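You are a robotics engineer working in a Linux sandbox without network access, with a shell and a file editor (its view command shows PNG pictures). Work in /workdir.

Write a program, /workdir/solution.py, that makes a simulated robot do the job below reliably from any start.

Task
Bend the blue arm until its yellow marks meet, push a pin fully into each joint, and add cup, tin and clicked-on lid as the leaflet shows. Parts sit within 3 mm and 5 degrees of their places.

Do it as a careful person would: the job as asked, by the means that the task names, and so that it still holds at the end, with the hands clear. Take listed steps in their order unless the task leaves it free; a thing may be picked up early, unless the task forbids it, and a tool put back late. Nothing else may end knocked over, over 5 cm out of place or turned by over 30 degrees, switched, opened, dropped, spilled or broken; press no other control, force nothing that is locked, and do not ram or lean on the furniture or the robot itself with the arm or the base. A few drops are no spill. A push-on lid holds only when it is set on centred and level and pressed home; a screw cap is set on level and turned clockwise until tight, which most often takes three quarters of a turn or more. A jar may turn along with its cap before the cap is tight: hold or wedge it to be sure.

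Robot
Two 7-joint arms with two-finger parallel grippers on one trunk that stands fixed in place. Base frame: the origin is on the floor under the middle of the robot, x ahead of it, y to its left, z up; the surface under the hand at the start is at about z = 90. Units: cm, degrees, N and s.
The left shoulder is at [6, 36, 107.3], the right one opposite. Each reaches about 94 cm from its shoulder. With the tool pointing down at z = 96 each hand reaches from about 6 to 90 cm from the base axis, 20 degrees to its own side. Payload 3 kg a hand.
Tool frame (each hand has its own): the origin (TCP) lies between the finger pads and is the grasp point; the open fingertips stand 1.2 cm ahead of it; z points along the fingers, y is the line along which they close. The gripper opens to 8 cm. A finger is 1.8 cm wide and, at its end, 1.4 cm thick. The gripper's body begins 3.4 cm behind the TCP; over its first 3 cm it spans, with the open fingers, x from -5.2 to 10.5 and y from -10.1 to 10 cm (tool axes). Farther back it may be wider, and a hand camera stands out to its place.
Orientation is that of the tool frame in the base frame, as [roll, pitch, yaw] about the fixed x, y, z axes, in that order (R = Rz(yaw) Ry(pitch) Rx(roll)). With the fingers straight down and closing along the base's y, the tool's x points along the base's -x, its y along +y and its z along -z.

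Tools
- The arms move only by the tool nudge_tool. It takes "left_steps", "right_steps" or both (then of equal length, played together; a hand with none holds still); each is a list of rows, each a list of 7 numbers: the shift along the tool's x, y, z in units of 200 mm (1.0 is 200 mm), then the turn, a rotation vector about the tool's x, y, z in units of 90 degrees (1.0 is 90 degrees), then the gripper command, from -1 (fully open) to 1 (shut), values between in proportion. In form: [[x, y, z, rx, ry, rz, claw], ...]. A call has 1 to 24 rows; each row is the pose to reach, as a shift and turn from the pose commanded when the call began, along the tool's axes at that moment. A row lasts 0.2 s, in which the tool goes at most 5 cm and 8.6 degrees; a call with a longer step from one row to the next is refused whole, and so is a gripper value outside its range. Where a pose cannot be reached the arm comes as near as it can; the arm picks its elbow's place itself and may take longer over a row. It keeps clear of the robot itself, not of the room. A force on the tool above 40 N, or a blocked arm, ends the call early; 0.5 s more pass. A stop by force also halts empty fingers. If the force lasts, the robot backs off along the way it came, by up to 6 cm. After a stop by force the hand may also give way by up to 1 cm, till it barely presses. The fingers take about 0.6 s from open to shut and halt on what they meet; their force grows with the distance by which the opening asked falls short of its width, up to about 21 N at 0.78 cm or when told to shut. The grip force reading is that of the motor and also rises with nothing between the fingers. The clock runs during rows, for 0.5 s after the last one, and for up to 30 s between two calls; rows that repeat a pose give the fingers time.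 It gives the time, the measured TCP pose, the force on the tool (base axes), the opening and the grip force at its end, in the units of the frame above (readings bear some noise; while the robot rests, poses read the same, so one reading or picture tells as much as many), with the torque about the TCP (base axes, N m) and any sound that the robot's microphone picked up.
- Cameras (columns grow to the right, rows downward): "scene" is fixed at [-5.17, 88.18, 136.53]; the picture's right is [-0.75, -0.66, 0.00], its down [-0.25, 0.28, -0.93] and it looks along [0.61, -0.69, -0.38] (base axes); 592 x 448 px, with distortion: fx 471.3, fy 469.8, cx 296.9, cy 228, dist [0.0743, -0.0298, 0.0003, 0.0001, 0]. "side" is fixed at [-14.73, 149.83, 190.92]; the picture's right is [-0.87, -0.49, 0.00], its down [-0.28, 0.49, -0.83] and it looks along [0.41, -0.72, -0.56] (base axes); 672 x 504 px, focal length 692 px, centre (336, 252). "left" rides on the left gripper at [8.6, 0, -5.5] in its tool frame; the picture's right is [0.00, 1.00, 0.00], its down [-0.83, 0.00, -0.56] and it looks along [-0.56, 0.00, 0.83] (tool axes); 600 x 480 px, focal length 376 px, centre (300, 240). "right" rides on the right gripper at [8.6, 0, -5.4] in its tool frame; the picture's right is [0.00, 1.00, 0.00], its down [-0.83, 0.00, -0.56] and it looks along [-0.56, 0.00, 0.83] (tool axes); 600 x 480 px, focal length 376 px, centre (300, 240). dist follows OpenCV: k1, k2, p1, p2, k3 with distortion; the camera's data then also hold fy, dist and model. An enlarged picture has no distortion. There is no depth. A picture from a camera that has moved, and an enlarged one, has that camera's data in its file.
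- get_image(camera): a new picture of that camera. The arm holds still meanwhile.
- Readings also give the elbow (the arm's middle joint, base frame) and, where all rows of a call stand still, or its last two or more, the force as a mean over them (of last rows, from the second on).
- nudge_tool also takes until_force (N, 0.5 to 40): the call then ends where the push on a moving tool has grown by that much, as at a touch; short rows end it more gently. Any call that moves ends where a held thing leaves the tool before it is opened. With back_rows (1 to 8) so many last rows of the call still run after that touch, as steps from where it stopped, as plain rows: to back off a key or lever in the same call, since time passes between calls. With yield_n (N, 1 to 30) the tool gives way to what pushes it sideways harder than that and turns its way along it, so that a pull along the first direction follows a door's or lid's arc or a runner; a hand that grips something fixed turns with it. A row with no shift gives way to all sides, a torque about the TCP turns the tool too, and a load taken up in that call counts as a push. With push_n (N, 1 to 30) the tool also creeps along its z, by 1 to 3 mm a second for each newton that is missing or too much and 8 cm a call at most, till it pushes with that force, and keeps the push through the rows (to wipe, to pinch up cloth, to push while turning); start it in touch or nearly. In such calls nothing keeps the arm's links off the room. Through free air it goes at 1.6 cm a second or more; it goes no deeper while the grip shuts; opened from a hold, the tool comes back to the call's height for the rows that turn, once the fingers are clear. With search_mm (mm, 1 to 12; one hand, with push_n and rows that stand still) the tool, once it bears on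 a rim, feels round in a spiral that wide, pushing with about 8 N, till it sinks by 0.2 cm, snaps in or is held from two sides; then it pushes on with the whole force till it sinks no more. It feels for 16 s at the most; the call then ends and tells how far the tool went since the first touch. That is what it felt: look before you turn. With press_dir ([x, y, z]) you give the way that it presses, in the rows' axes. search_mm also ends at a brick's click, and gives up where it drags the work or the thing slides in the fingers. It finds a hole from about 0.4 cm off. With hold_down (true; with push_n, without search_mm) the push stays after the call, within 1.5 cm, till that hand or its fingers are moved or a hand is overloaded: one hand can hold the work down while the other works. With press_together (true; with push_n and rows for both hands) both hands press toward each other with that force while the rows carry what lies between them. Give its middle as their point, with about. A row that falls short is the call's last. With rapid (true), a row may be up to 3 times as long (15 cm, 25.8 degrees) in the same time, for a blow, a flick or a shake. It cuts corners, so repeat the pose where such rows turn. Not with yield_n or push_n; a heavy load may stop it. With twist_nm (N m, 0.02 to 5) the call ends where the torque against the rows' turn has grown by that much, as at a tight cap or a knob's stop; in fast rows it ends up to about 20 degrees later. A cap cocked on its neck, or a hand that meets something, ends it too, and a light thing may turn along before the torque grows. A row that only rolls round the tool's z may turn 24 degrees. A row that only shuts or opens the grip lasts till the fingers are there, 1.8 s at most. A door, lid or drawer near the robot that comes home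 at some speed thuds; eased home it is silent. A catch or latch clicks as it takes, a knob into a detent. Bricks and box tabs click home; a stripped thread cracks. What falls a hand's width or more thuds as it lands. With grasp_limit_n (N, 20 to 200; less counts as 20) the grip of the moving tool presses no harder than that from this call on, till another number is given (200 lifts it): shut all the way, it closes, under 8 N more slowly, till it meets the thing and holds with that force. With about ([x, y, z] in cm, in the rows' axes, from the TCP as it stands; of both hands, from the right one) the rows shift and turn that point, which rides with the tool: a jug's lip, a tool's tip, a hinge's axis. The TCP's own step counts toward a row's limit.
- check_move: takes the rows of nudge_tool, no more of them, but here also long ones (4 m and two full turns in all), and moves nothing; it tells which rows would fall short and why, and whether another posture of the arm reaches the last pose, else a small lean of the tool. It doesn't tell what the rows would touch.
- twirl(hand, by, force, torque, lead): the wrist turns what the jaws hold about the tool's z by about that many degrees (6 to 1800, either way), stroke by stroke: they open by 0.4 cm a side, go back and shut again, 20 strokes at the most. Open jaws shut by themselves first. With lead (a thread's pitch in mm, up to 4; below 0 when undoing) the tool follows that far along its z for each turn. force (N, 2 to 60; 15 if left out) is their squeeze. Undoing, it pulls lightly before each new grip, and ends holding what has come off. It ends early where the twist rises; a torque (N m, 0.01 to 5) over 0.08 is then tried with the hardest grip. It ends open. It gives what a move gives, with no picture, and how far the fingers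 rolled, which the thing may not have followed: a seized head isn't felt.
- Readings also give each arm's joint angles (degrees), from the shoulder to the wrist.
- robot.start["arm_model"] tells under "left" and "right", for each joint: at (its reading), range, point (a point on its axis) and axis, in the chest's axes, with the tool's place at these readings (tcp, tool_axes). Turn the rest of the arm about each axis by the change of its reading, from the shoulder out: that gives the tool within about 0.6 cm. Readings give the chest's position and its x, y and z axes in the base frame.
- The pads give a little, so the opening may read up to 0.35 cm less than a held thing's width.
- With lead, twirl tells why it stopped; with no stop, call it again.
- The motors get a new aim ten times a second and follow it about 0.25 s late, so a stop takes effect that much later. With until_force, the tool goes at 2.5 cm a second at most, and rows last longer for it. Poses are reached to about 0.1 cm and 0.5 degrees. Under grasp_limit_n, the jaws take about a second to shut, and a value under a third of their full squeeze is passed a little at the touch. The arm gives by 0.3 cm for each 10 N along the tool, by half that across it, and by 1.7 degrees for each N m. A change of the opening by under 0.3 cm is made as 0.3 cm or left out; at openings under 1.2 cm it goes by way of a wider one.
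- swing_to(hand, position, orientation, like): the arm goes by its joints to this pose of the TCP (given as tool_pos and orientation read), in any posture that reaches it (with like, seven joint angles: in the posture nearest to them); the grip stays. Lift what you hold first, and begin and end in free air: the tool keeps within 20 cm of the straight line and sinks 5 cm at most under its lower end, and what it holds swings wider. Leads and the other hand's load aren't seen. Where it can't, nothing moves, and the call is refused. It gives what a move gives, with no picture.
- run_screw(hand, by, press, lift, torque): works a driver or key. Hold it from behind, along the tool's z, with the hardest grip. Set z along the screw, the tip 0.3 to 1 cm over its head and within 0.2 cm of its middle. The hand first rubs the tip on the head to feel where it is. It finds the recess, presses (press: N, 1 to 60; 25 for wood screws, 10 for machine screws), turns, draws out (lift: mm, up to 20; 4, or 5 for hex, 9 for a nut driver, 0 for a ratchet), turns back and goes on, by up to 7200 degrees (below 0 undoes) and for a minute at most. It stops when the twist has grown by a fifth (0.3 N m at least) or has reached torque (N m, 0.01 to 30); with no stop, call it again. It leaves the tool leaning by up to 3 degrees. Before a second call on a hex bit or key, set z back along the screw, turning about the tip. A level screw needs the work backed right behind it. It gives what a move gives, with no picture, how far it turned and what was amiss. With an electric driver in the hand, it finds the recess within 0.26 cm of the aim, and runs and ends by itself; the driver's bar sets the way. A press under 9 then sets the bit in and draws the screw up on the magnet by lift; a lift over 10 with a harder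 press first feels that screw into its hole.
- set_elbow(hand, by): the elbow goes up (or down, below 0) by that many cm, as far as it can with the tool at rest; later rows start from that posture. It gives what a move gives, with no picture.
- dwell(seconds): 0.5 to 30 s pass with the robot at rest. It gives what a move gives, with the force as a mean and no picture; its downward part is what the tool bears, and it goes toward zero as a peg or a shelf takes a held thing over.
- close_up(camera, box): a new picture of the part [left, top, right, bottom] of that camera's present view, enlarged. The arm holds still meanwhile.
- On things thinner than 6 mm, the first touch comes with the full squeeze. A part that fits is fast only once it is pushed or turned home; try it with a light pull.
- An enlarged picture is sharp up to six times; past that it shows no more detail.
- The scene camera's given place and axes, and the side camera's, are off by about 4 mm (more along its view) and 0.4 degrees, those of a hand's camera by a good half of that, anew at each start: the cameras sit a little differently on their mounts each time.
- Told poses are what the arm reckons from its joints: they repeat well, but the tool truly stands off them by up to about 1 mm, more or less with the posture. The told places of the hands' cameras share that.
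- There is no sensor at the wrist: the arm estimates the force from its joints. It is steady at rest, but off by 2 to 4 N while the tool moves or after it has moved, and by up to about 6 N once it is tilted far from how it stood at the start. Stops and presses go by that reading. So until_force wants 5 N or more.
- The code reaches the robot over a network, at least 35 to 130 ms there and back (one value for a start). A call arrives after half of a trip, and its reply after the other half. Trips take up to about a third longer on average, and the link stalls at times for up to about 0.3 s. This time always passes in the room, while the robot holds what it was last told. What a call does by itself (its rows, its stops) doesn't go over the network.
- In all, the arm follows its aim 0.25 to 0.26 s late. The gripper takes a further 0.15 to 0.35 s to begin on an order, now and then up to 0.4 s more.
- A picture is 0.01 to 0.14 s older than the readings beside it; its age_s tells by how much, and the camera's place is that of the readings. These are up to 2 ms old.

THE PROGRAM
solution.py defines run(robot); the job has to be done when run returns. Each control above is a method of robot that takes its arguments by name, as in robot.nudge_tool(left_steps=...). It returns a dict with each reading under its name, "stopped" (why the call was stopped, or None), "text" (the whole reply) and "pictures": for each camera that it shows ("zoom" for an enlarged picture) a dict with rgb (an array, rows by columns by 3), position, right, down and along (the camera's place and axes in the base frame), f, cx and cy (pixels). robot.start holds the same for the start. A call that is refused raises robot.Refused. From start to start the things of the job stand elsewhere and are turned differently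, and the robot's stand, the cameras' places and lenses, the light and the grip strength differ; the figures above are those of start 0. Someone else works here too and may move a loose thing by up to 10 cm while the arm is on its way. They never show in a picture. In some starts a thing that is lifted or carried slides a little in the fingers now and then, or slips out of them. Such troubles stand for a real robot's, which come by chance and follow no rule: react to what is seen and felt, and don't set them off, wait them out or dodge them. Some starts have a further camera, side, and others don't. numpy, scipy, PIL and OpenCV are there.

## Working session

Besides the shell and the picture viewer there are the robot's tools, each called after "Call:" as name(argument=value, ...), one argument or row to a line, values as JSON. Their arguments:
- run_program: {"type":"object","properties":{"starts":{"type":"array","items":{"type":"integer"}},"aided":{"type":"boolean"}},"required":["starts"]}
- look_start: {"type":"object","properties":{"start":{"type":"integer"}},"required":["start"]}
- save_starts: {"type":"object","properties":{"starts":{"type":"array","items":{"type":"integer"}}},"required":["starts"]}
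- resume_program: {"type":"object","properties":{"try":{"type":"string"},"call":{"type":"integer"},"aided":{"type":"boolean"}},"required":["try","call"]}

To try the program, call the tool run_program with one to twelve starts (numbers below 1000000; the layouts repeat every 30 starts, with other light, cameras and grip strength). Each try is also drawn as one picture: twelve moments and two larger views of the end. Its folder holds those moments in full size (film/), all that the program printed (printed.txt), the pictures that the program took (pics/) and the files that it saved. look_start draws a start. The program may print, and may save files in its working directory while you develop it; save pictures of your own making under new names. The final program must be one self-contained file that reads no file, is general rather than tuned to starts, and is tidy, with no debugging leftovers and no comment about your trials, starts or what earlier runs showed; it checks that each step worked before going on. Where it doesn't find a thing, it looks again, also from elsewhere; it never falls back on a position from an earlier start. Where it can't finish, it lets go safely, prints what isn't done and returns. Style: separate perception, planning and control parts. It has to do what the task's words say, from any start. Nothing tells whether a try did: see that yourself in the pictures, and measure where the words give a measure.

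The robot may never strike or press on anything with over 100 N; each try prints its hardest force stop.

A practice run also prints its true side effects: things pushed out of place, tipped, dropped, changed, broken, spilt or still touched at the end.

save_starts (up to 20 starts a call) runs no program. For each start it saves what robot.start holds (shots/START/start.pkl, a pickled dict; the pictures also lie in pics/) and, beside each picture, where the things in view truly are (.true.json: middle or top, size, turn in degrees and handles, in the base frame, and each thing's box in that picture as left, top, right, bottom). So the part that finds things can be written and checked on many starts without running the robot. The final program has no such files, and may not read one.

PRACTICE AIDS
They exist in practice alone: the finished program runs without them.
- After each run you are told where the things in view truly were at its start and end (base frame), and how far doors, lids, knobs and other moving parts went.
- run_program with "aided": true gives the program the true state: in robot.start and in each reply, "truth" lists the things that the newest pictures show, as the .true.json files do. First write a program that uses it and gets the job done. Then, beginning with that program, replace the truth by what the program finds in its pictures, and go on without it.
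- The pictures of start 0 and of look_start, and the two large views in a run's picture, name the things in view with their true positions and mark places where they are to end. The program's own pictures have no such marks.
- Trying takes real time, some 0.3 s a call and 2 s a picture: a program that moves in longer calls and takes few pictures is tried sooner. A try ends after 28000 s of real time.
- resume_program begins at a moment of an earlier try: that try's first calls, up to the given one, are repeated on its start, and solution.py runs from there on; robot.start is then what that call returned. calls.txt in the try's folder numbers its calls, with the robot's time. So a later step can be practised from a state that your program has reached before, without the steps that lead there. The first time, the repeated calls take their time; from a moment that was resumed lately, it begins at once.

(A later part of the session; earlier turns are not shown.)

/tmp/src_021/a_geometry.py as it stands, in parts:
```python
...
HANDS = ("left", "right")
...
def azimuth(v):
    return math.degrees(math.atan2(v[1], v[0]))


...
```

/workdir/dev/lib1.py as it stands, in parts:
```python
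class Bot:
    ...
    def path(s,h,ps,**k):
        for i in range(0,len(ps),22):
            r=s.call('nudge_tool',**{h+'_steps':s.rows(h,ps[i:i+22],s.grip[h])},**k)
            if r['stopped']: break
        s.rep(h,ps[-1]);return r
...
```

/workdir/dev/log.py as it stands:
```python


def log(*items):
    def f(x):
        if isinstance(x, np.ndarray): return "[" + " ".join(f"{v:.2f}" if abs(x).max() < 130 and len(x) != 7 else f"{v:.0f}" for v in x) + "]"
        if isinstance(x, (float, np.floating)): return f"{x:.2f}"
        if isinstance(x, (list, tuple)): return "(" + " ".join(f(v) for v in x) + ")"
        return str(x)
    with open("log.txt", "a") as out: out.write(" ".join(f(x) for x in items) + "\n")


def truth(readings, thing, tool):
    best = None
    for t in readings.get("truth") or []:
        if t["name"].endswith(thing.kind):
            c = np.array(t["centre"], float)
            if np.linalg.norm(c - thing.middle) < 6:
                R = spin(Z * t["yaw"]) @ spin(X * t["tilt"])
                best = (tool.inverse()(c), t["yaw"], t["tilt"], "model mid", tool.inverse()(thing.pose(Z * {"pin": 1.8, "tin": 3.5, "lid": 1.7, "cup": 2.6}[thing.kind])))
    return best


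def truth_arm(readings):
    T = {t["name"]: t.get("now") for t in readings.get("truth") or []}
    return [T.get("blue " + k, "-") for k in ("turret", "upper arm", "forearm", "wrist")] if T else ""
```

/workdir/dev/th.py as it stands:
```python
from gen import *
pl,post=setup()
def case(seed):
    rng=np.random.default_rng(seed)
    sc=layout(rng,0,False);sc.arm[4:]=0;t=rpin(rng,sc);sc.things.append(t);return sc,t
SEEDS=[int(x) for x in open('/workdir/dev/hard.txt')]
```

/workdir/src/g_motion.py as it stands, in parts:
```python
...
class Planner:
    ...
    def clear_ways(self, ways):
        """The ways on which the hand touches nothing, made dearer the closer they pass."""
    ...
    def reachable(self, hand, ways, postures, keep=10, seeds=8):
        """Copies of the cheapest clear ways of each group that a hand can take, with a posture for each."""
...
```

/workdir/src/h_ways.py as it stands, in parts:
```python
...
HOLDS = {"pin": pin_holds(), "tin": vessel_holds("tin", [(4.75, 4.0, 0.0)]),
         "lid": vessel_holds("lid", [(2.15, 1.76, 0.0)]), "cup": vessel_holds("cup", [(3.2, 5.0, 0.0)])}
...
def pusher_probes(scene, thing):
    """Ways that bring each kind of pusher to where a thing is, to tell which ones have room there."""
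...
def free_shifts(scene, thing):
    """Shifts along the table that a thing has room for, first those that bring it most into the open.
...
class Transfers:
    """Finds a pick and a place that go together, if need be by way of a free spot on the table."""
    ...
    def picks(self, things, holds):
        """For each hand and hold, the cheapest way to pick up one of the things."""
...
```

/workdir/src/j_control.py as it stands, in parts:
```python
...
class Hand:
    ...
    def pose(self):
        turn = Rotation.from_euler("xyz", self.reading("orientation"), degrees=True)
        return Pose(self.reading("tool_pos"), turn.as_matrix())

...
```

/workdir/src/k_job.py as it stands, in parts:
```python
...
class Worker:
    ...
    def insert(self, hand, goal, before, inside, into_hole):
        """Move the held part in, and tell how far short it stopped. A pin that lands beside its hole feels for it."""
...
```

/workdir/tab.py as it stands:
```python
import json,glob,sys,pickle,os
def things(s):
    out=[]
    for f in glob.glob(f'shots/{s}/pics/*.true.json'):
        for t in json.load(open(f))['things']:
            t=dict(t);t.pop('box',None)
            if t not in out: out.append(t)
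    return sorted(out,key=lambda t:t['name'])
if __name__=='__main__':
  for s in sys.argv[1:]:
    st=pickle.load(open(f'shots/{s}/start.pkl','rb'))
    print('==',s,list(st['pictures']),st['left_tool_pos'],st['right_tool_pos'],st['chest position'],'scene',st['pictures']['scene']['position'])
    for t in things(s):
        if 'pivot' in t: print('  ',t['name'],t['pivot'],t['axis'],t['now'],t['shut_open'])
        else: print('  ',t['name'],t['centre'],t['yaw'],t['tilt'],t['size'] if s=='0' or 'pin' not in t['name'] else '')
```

```bash
cd /workdir/dev && cat > th5.py <<'E'
from th import *
for s in (519,990,158,194,287,436,546,672,740,1027,1382):
    sc,t=case(s);L=sc.furniture['leaflet'][1]
    txt=f"{s} base {sc.arm[:2]} pin {(t.pose(Z*1.8)-sc.arm[:3])[:2].round(0)} leaf {(L.p-sc.arm[:3])[:2].round(0)} {azimuth(L.R[:,0]):.0f} shifts {len(free_shifts(sc,t))}"
    for ang in ((0,0,0,0),(30,30,-60,45),(0,30,-60,45),(-40,30,-60,45)):
        sc.arm[4:]=ang
        w=pl.clear_ways(pusher_probes(sc,t));r=[len(pl.reachable(h,w,post(h),300,6)) for h in HANDS]
        txt+=f' | {len(w)} {r} p{len(Transfers(pl,sc,post).picks([t],HOLDS["pin"]))}'
    print(txt,flush=True)
E
python3 th5.py; cd ..; python3 - <<'E'
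import sys,os
sys.path.insert(0,'/workdir')
from tab import things
import numpy as np
for s in range(12):
    T=things(str(s));b=[t for t in T if t['name']=='blue turret'][0]['pivot']
    L=[t for t in T if 'leaflet' in t['name']]
    print(s,b[:2],[(np.round(np.array(l['centre'][:2])-b[:2]).tolist(),l['yaw']+90) for l in L],[np.round(np.array(t['centre'][:2])-b[:2]).astype(int).tolist() for t in T if 'locking' in t['name']])
E
```

```text
519 base [63.5 -1.5] pin [10.  6.] leaf [16. 23.] -9 shifts 3 | 4 [2, 0] p0 | 0 [0, 0] p0 | 4 [4, 1] p0 | 3 [3, 1] p0
990 base [63.5 -1.5] pin [12. -6.] leaf [10. 22.] 2 shifts 21 | 108 [0, 4] p0 | 7 [0, 0] p0 | 172 [0, 5] p0 | 193 [0, 85] p0
158 base [58.5 23.5] pin [11. -1.] leaf [17. 22.] 9 shifts 28 | 142 [20, 0] p0 | 121 [36, 0] p0 | 142 [62, 0] p1 | 146 [88, 0] p1
194 base [63.5 23.5] pin [10.  4.] leaf [13. 20.] 11 shifts 20 | 10 [3, 0] p0 | 9 [5, 0] p0 | 10 [5, 0] p0 | 16 [9, 0] p0
287 base [63.5 23.5] pin [10.  4.] leaf [10. 24.] 7 shifts 4 | 1 [1, 0] p0 | 0 [0, 0] p0 | 1 [1, 0] p0 | 0 [0, 0] p0
436 base [63.5  3.5] pin [11. -2.] leaf [11. 29.] 1 shifts 27 | 24 [1, 0] p0 | 11 [2, 0] p0 | 27 [3, 0] p0 | 30 [6, 3] p0
546 base [58.5 18.5] pin [12. -5.] leaf [14. 22.] 3 shifts 25 | 79 [0, 0] p0 | 17 [1, 0] p0 | 92 [4, 0] p0 | 95 [16, 13] p0
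672 base [63.5 13.5] pin [12. -4.] leaf [10. 26.] 5 shifts 27 | 271 [0, 0] p0 | 86 [0, 0] p0 | 323 [3, 0] p0 | 338 [23, 11] p0
740 base [58.5  3.5] pin [10.  1.] leaf [11. 26.] 8 shifts 16 | 7 [2, 0] p0 | 6 [3, 0] p0 | 7 [3, 1] p0 | 9 [6, 1] p0
1027 base [63.5 -1.5] pin [12. -0.] leaf [16. 15.] 4 shifts 10 | 22 [5, 0] p0 | 10 [2, 0] p0 | 22 [9, 2] p0 | 20 [5, 0] p0
1382 base [63.5 23.5] pin [11. -1.] leaf [21. 17.] -8 shifts 12 | 23 [2, 0] p0 | 14 [0, 0] p0 | 27 [8, 0] p0 | 29 [10, 0] p0
0 [58.5, 18.5] [([21.0, 23.0], -8.0)] [[-10, 37], [6, 26], [1, 15], [-8, -23]]
1 [63.5, 8.5] [([24.0, 17.0], 7.0)] [[-14, 26], [3, 15], [-18, 36], [-6, 41]]
2 [63.5, 8.5] [([30.0, 24.0], 5.0)] [[-22, 2], [-16, 1], [-10, 32], [-16, 16]]
3 [63.5, 3.5] [([28.0, 27.0], 2.0)] [[10, 25], [-15, 15], [-19, 6], [-17, -21]]
4 [63.5, 23.5] [] [[-10, 23], [8, 14], [-23, 5], [11, 19]]
5 [58.5, -1.5] [([30.0, 16.0], 6.0)] [[13, 12], [-6, 9], [-16, -3], [12, 22]]
6 [63.5, -1.5] [([27.0, 22.0], 8.0)] [[-20, 2], [-26, 18], [10, 1], [-17, -9]]
7 [63.5, 3.5] [([20.0, 24.0], 9.0)] [[-17, 3], [-2, 13], [-3, 37], [-22, 28]]
8 [58.5, 13.5] [([22.0, 29.0], 0.0)] [[-1, 42], [6, 22], [-21, 5], [-17, -5]]
9 [58.5, 18.5] [([21.0, 27.0], 1.0)] [[3, 18], [-14, 30], [-20, 0], [-14, 21]]
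10 [58.5, -1.5] [([26.0, 21.0], 14.0)] [[-10, 20], [4, 17], [3, 37], [-18, 12]]
11 [58.5, 3.5] [([29.0, 17.0], 4.0)] [[-23, 16], [-12, 23], [3, 30], [-5, 37]]
```

Call:
run_program(
  starts=[30,32,33,34,38,39,40,41],
  aided=true,
)

```text
start 30: the program ran to its end; ended at 2028 s after 1050 calls; force stops 0; side effects: arm pin shoulder is still touched; picture: runs/029_start30/film.png
truly, at the start (base frame, cm): red locking pin middle [48.0, 55.5, 90.8], turned 44.0 degrees; red locking pin middle [64.1, 44.1, 90.8], turned 178.0 degrees; red locking pin middle [59.4, 33.7, 90.8], turned 0.0 degrees; red locking pin middle [50.5, -4.6, 90.8], turned -49.0 degrees; small shaker tin middle [46.9, -13.7, 93.5], turned -75.0 degrees; small orange cup middle [44.6, -31.4, 92.6], turned 42.0 degrees; small shaker lid middle [55.5, -18.7, 91.7], turned 108.0 degrees; blue wrist middle [70.9, -5.6, 105.1], turned to 45.0 degrees (shut -45.0, open 75.0); blue forearm middle [69.1, 2.4, 108.7], turned to -60.0 degrees (shut -90.0, open 15.0); pin holder middle [55.0, 41.0, 92.0], turned -90.0 degrees; blue upper arm middle [60.6, 12.4, 105.8], turned to 30.0 degrees (shut -30.0, open 45.0); blue turret middle [59.0, 18.8, 96.9], turned to 30.0 degrees (shut -45.0, open 60.0); leaflet middle [79.7, 41.4, 103.3], turned -98.0 degrees
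truly, at the end (base frame, cm): red locking pin middle [57.1, 18.8, 102.4], turned -91.0 degrees; red locking pin middle [12.0, 19.7, 74.8], turned 88.0 degrees; red locking pin middle [57.4, 4.6, 106.8], turned -88.0 degrees; red locking pin middle [55.6, 23.2, 94.1], turned 79.0 degrees; small shaker tin middle [57.6, -2.1, 104.9], turned -74.0 degrees; small orange cup middle [44.6, -31.4, 92.6], turned 42.0 degrees; small shaker lid middle [44.9, -9.5, 91.7], turned 137.0 degrees; pin holder middle [55.0, 41.0, 92.0], turned -90.0 degrees
truly, parts that move: blue wrist turns from -45 (shut) to 75 (open) degrees: 45 at the start, -0.3 to 45 on the way, -0.3 at the end; blue forearm turns from -90 (shut) to 15 (open) degrees: -60 at the start, -60 to 13.7 on the way, 0.2 at the end; blue upper arm turns from -30 (shut) to 45 (open) degrees: 30 at the start, -0.2 to 30.2 on the way, 0.3 at the end; blue turret turns from -45 (shut) to 60 (open) degrees: 30 at the start, -1.4 to 30.3 on the way, 1 at the end
Turret pin: the pin did not go in.
Turret pin: the pin did not go in.
Lid: the lid did not click.
Elbow pin: no pin is to be seen.
Elbow pin: no pin is to be seen.
Elbow pin: no pin is to be seen.
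Elbow pin: no pin is to be seen.
Elbow pin: no pin is to be seen.
Elbow pin: no pin is to be seen.
Elbow pin: no pin is to be seen.
Elbow pin: no pin is to be seen.
Elbow pin: no pin is to be seen.
Elbow pin: no pin is to be seen.
Elbow pin: no pin is to be seen.
Elbow pin: no pin is to be seen.
Elbow pin: no pin is to be seen.
Elbow pin: no pin is to be seen.
Elbow pin: no pin is to be seen.
Elbow pin: no pin is to be seen.
Elbow pin: no pin is to be seen.
Elbow pin: no pin is to be seen.
Not done: elbow pin, lid, cup.

start 32: the program ran to its end; ended at 742 s after 364 calls; force stops 0; side effects: none; picture: runs/029_start32/film.png
truly, at the start (base frame, cm): red locking pin middle [41.7, 10.8, 90.8], turned -165.0 degrees; red locking pin middle [47.3, 9.1, 90.8], turned 32.0 degrees; red locking pin middle [53.8, 41.0, 90.8], turned -165.0 degrees; red locking pin middle [47.2, 24.2, 90.8], turned 177.0 degrees; small shaker tin middle [48.8, -21.2, 93.5], turned -57.0 degrees; small orange cup middle [48.2, -40.0, 92.6], turned 114.0 degrees; small shaker lid middle [57.6, -23.0, 91.7], turned 14.0 degrees; blue wrist middle [75.9, -15.6, 105.1], turned to 45.0 degrees (shut -45.0, open 75.0); blue forearm middle [74.1, -7.6, 108.7], turned to -60.0 degrees (shut -90.0, open 15.0); pin holder middle [60.0, 31.0, 92.0], turned -90.0 degrees; blue upper arm middle [65.6, 2.4, 105.8], turned to 30.0 degrees (shut -30.0, open 45.0); blue turret middle [64.0, 8.8, 96.9], turned to 30.0 degrees (shut -45.0, open 60.0)
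truly, at the end (base frame, cm): red locking pin middle [62.1, 8.8, 102.4], turned -91.0 degrees; red locking pin middle [62.1, -5.3, 106.8], turned -91.0 degrees; red locking pin middle [60.6, 13.2, 94.1], turned 56.0 degrees; red locking pin middle [62.1, 3.3, 118.2], turned -90.0 degrees; small shaker tin middle [62.3, -12.1, 104.9], turned -31.0 degrees; small orange cup middle [57.7, -5.0, 93.4], turned -156.0 degrees; small shaker lid middle [62.3, -12.1, 109.3], turned 24.0 degrees
truly, parts that move: blue wrist turns from -45 (shut) to 75 (open) degrees: 45 at the start, -0.4 to 45.1 on the way, -0.4 at the end; blue forearm turns from -90 (shut) to 15 (open) degrees: -60 at the start, -60 to 4.6 on the way, 0.2 at the end; blue upper arm turns from -30 (shut) to 45 (open) degrees: 30 at the start, -0.1 to 30.1 on the way, 0.2 at the end; blue turret turns from -45 (shut) to 60 (open) degrees: 30 at the start, -0.9 to 30.8 on the way, -0 at the end
Elbow pin: the way is no longer free.
Wrist pin: the way is no longer free.
Done.

start 33: the program ran to its end; ended at 572 s after 248 calls; force stops 0; side effects: none; picture: runs/029_start33/film.png
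truly, at the start (base frame, cm): red locking pin middle [73.7, 28.6, 90.8], turned -174.0 degrees; red locking pin middle [48.6, 18.3, 90.8], turned 79.0 degrees; red locking pin middle [44.2, 9.8, 90.8], turned 156.0 degrees; red locking pin middle [46.1, -17.1, 90.8], turned -25.0 degrees; small shaker tin middle [69.4, -26.6, 93.5], turned 73.0 degrees; small orange cup middle [56.7, -36.3, 92.6], turned 1.0 degrees; small shaker lid middle [48.2, -37.7, 91.7], turned 13.0 degrees; blue forearm middle [74.1, -12.6, 108.7], turned to -60.0 degrees (shut -90.0, open 15.0); blue wrist middle [75.9, -20.6, 105.1], turned to 45.0 degrees (shut -45.0, open 75.0); blue upper arm middle [65.6, -2.6, 105.8], turned to 30.0 degrees (shut -30.0, open 45.0); blue turret middle [64.0, 3.8, 96.9], turned to 30.0 degrees (shut -45.0, open 60.0); pin holder middle [60.0, 26.0, 92.0], turned -90.0 degrees
truly, at the end (base frame, cm): red locking pin middle [62.4, -10.2, 106.7], turned -89.0 degrees; red locking pin middle [62.3, -1.8, 118.2], turned -89.0 degrees; red locking pin middle [62.2, 3.8, 102.4], turned -91.0 degrees; red locking pin middle [60.5, 8.2, 94.1], turned 34.0 degrees; small shaker tin middle [64.2, -19.6, 93.5], turned 73.0 degrees; small orange cup middle [56.7, -36.3, 92.6], turned 1.0 degrees; small shaker lid middle [48.2, -37.7, 91.7], turned 13.0 degrees
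truly, parts that move: blue forearm turns from -90 (shut) to 15 (open) degrees: -60 at the start, -60 to 1.5 on the way, 1.1 at the end; blue wrist turns from -45 (shut) to 75 (open) degrees: 45 at the start, -0 to 45.1 on the way, -0 at the end; blue upper arm turns from -30 (shut) to 45 (open) degrees: 30 at the start, -0.4 to 30.4 on the way, 0.2 at the end; blue turret turns from -45 (shut) to 60 (open) degrees: 30 at the start, -0.4 to 30.2 on the way, 1.1 at the end
Tin: the tin is not where it was.
Tin: there is no place to look from.
Tin: there is no place to look from.
Tin: there is no place to look from.
Tin: there is no place to look from.
Tin: there is no place to look from.
Tin: there is no place to look from.
Tin: there is no place to look from.
Tin: there is no place to look from.
Tin: there is no place to look from.
Tin: there is no place to look from.
Tin: there is no place to look from.
Tin: there is no place to look from.
Tin: there is no place to look from.
Tin: there is no place to look from.
Tin: there is no place to look from.
Tin: there is no place to look from.
Tin: there is no place to look from.
Tin: there is no place to look from.
Tin: there is no place to look from.
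Not done: tin, lid, cup.

start 34: the program ran to its end; ended at 845 s after 423 calls; force stops 0; side effects: none; picture: runs/029_start34/film.png
truly, at the start (base frame, cm): red locking pin middle [53.0, 46.7, 90.8], turned -71.0 degrees; red locking pin middle [71.1, 37.4, 90.8], turned -102.0 degrees; red locking pin middle [40.1, 28.4, 90.8], turned 35.0 degrees; red locking pin middle [74.1, 42.9, 90.8], turned 89.0 degrees; small shaker tin middle [71.7, -8.7, 93.5], turned -16.0 degrees; small orange cup middle [55.1, -15.0, 92.6], turned 131.0 degrees; small shaker lid middle [69.9, -26.5, 91.7], turned 125.0 degrees; blue wrist middle [75.9, -0.6, 105.1], turned to 45.0 degrees (shut -45.0, open 75.0); blue forearm middle [74.1, 7.4, 108.7], turned to -60.0 degrees (shut -90.0, open 15.0); blue upper arm middle [65.6, 17.4, 105.8], turned to 30.0 degrees (shut -30.0, open 45.0); blue turret middle [64.0, 23.8, 96.9], turned to 30.0 degrees (shut -45.0, open 60.0); pin holder middle [60.0, 46.0, 92.0], turned -90.0 degrees
truly, at the end (base frame, cm): red locking pin middle [60.5, 28.2, 94.1], turned 12.0 degrees; red locking pin middle [62.4, 9.6, 106.8], turned -87.0 degrees; red locking pin middle [62.1, 23.8, 102.4], turned -90.0 degrees; red locking pin middle [62.2, 18.2, 118.2], turned -89.0 degrees; small shaker tin middle [62.7, 3.1, 104.8], turned 42.0 degrees; small orange cup middle [57.8, 10.1, 93.4], turned 56.0 degrees; small shaker lid middle [62.7, 3.0, 109.2], turned 165.0 degrees
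truly, parts that move: blue wrist turns from -45 (shut) to 75 (open) degrees: 45 at the start, 0 to 45.1 on the way, 0.9 at the end; blue forearm turns from -90 (shut) to 15 (open) degrees: -60 at the start, -60 to 4.5 on the way, -0.1 at the end; blue upper arm turns from -30 (shut) to 45 (open) degrees: 30 at the start, -0.1 to 30.2 on the way, 0.2 at the end; blue turret turns from -45 (shut) to 60 (open) degrees: 30 at the start, 0 to 30.7 on the way, 1.1 at the end
Done.

start 38: the program ran to its end; ended at 752 s after 373 calls; force stops 0; side effects: none; picture: runs/029_start38/film.png
truly, at the start (base frame, cm): red locking pin middle [57.4, 56.0, 90.8], turned 39.0 degrees; red locking pin middle [65.0, 35.5, 90.8], turned 18.0 degrees; red locking pin middle [37.1, 18.2, 90.8], turned 9.0 degrees; red locking pin middle [41.6, 8.1, 90.8], turned 134.0 degrees; small shaker tin middle [67.7, -25.5, 93.5], turned -3.0 degrees; small orange cup middle [59.5, -19.4, 92.6], turned 24.0 degrees; small shaker lid middle [51.4, -27.7, 91.7], turned 131.0 degrees; blue forearm middle [69.1, -2.6, 108.7], turned to -60.0 degrees (shut -90.0, open 15.0); blue upper arm middle [60.6, 7.4, 105.8], turned to 30.0 degrees (shut -30.0, open 45.0); blue wrist middle [70.9, -10.6, 105.1], turned to 45.0 degrees (shut -45.0, open 75.0); blue turret middle [59.0, 13.8, 96.9], turned to 30.0 degrees (shut -45.0, open 60.0); pin holder middle [55.0, 36.0, 92.0], turned -90.0 degrees; leaflet middle [80.6, 42.7, 103.3], turned -90.0 degrees
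truly, at the end (base frame, cm): red locking pin middle [57.1, 13.8, 102.4], turned -90.0 degrees; red locking pin middle [57.2, -0.4, 106.9], turned -89.0 degrees; red locking pin middle [55.6, 18.2, 94.1], turned 146.0 degrees; red locking pin middle [57.2, 8.3, 118.2], turned -91.0 degrees; small shaker tin middle [57.5, -7.1, 105.1], turned 65.0 degrees; small orange cup middle [52.7, 0.0, 93.4], turned -21.0 degrees; small shaker lid middle [57.4, -7.1, 109.5], turned 170.0 degrees
truly, parts that move: blue forearm turns from -90 (shut) to 15 (open) degrees: -60 at the start, -60 to 4.6 on the way, -0.4 at the end; blue upper arm turns from -30 (shut) to 45 (open) degrees: 30 at the start, 0 to 30.1 on the way, 0.2 at the end; blue wrist turns from -45 (shut) to 75 (open) degrees: 45 at the start, -0.5 to 45 on the way, -0.5 at the end; blue turret turns from -45 (shut) to 60 (open) degrees: 30 at the start, -0.3 to 30.4 on the way, 0.4 at the end
Turret pin: the pin is not where it was.
Done.

start 39: the program ran to its end; ended at 880 s after 419 calls; force stops 0; side effects: none; picture: runs/029_start39/film.png
truly, at the start (base frame, cm): red locking pin middle [61.9, 36.4, 90.8], turned 135.0 degrees; red locking pin middle [44.7, 48.5, 90.8], turned -35.0 degrees; red locking pin middle [39.0, 18.8, 90.8], turned -130.0 degrees; red locking pin middle [44.3, 39.4, 90.8], turned -139.0 degrees; small shaker tin middle [66.3, -14.1, 93.5], turned -150.0 degrees; small orange cup middle [47.0, -9.0, 92.6], turned -42.0 degrees; small shaker lid middle [46.2, -24.3, 91.7], turned -90.0 degrees; blue wrist middle [70.9, -5.6, 105.1], turned to 45.0 degrees (shut -45.0, open 75.0); blue forearm middle [69.1, 2.4, 108.7], turned to -60.0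 degrees (shut -90.0, open 15.0); blue upper arm middle [60.6, 12.4, 105.8], turned to 30.0 degrees (shut -30.0, open 45.0); blue turret middle [59.0, 18.8, 96.9], turned to 30.0 degrees (shut -45.0, open 60.0); pin holder middle [55.0, 41.0, 92.0], turned -90.0 degrees; leaflet middle [79.4, 45.4, 103.3], turned -89.0 degrees
truly, at the end (base frame, cm): red locking pin middle [57.1, 4.6, 106.8], turned 88.0 degrees; red locking pin middle [57.1, 13.2, 118.2], turned -90.0 degrees; red locking pin middle [57.1, 18.8, 102.4], turned -90.0 degrees; red locking pin middle [55.6, 23.2, 94.1], turned 34.0 degrees; small shaker tin middle [57.3, -2.0, 104.8], turned -107.0 degrees; small orange cup middle [52.8, 5.1, 93.4], turned -132.0 degrees; small shaker lid middle [57.3, -2.1, 109.2], turned -61.0 degrees; pin holder middle [55.0, 41.0, 92.0], turned -90.0 degrees
truly, parts that move: blue wrist turns from -45 (shut) to 75 (open) degrees: 45 at the start, -0.1 to 45.1 on the way, 0.1 at the end; blue forearm turns from -90 (shut) to 15 (open) degrees: -60 at the start, -60 to 4.6 on the way, 0.2 at the end; blue upper arm turns from -30 (shut) to 45 (open) degrees: 30 at the start, -0.6 to 30.1 on the way, 0.3 at the end; blue turret turns from -45 (shut) to 60 (open) degrees: 30 at the start, 0 to 30.2 on the way, -0 at the end
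Wrist pin: the way is no longer free.
Done.

start 40: the program ran to its end; ended at 697 s after 368 calls; force stops 0; side effects: none; picture: runs/029_start40/film.png
truly, at the start (base frame, cm): red locking pin middle [48.9, 18.9, 90.8], turned 46.0 degrees; red locking pin middle [62.3, 15.9, 90.8], turned 77.0 degrees; red locking pin middle [61.6, 35.8, 90.8], turned 92.0 degrees; red locking pin middle [40.8, 10.1, 90.8], turned -11.0 degrees; small shaker tin middle [63.7, -33.7, 93.5], turned -109.0 degrees; small orange cup middle [55.5, -57.6, 92.6], turned -172.0 degrees; small shaker lid middle [33.7, -34.0, 91.7], turned 23.0 degrees; blue wrist middle [70.9, -25.6, 105.1], turned to 45.0 degrees (shut -45.0, open 75.0); blue forearm middle [69.1, -17.6, 108.7], turned to -60.0 degrees (shut -90.0, open 15.0); blue upper arm middle [60.6, -7.6, 105.8], turned to 30.0 degrees (shut -30.0, open 45.0); blue turret middle [59.0, -1.2, 96.9], turned to 30.0 degrees (shut -45.0, open 60.0); pin holder middle [55.0, 21.0, 92.0], turned -90.0 degrees; leaflet middle [84.6, 19.9, 103.3], turned -76.0 degrees
truly, at the end (base frame, cm): red locking pin middle [57.2, -15.4, 106.8], turned -85.0 degrees; red locking pin middle [57.2, -6.7, 118.2], turned -89.0 degrees; red locking pin middle [57.1, -1.2, 102.4], turned -90.0 degrees; red locking pin middle [55.6, 3.2, 94.1], turned 56.0 degrees; small shaker tin middle [57.4, -22.2, 105.0], turned -63.0 degrees; small orange cup middle [52.8, -15.0, 93.4], turned 157.0 degrees; small shaker lid middle [57.4, -22.1, 109.4], turned 55.0 degrees
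truly, parts that move: blue wrist turns from -45 (shut) to 75 (open) degrees: 45 at the start, -0.8 to 45 on the way, -0.8 at the end; blue forearm turns from -90 (shut) to 15 (open) degrees: -60 at the start, -60 to 4.5 on the way, -0.1 at the end; blue upper arm turns from -30 (shut) to 45 (open) degrees: 30 at the start, 0.1 to 30 on the way, 0.2 at the end; blue turret turns from -45 (shut) to 60 (open) degrees: 30 at the start, 0.1 to 30 on the way, 0.4 at the end
Done.

start 41: the program ran to its end; ended at 778 s after 387 calls; force stops 0; side effects: none; picture: runs/029_start41/film.png
truly, at the start (base frame, cm): red locking pin middle [35.2, 19.7, 90.8], turned 131.0 degrees; red locking pin middle [46.2, 26.1, 90.8], turned -39.0 degrees; red locking pin middle [61.2, 33.0, 90.8], turned -153.0 degrees; red locking pin middle [53.7, 40.5, 90.8], turned 44.0 degrees; small shaker tin middle [62.4, -40.0, 93.5], turned -97.0 degrees; small orange cup middle [56.0, -25.0, 92.6], turned -54.0 degrees; small shaker lid middle [38.3, -37.5, 91.7], turned 68.0 degrees; blue wrist middle [70.9, -20.6, 105.1], turned to 45.0 degrees (shut -45.0, open 75.0); blue forearm middle [69.1, -12.6, 108.7], turned to -60.0 degrees (shut -90.0, open 15.0); blue upper arm middle [60.6, -2.6, 105.8], turned to 30.0 degrees (shut -30.0, open 45.0); blue turret middle [59.0, 3.8, 96.9], turned to 30.0 degrees (shut -45.0, open 60.0); pin holder middle [55.0, 26.0, 92.0], turned -90.0 degrees; leaflet middle [87.3, 20.1, 103.3], turned -86.0 degrees
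truly, at the end (base frame, cm): red locking pin middle [55.6, 8.2, 94.1], turned 56.0 degrees; red locking pin middle [57.1, 3.8, 102.4], turned -91.0 degrees; red locking pin middle [57.1, -10.4, 106.8], turned -89.0 degrees; red locking pin middle [57.1, -1.8, 118.2], turned -90.0 degrees; small shaker tin middle [57.1, -17.1, 105.0], turned -49.0 degrees; small orange cup middle [52.8, -9.9, 93.4], turned -130.0 degrees; small shaker lid middle [57.1, -17.1, 109.3], turned 86.0 degrees
truly, parts that move: blue wrist turns from -45 (shut) to 75 (open) degrees: 45 at the start, -0.5 to 45.1 on the way, -0.5 at the end; blue forearm turns from -90 (shut) to 15 (open) degrees: -60 at the start, -60 to 4.8 on the way, -0 at the end; blue upper arm turns from -30 (shut) to 45 (open) degrees: 30 at the start, -0.7 to 30 on the way, 0.3 at the end; blue turret turns from -45 (shut) to 60 (open) degrees: 30 at the start, -0.4 to 30.3 on the way, -0.2 at the end
Done.
```

```bash
cd /workdir; ls; wc -l src/*.py dev/log.py; cat dev/sl.sh; ls runs | tail -12
```

```text
__pycache__
build.sh
dev
mont.py
pics
runs
shots
solution.py
src
start0
tab.py
   222 src/a_geometry.py
   228 src/b_shapes.py
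   220 src/c_edges.py
   103 src/d_find.py
    99 src/d_parts.py
   207 src/e_tracker.py
    64 src/f_kinematics.py
   282 src/g_motion.py
    27 src/g_move_looks.py
   439 src/h_ways.py
   173 src/j_control.py
   467 src/k_job.py
    25 dev/log.py
  2556 total
#!/bin/sh
# short log
for d in "$@"; do echo "== $d"; grep -v "^  from\|^   open\|^  rider\|^  look\|^  turned\|HEARD (heard: click\|^  held\|^  seen\|^  grip\|^  lid\|^survey" $d/log.txt | sed -E 's/\[(-?[0-9]+ ){6}-?[0-9]+\] //; s/^(  in [A-Za-z]+ [-0-9.]+).*/\1/; s/^(  pressed [A-Za-z]+ [-0-9.]+).*/\1/; s/^(bend . [a-z]+).*/\1/' | cut -c1-100 | paste -sd' ' | sed 's/ pick/\npick/g; s/ shove /\nshove /g; s/  */ /g'; done
028_start0
028_start5
028_start6
028_start7
029_start30
029_start32
029_start33
029_start34
029_start38
029_start39
029_start40
029_start41
```

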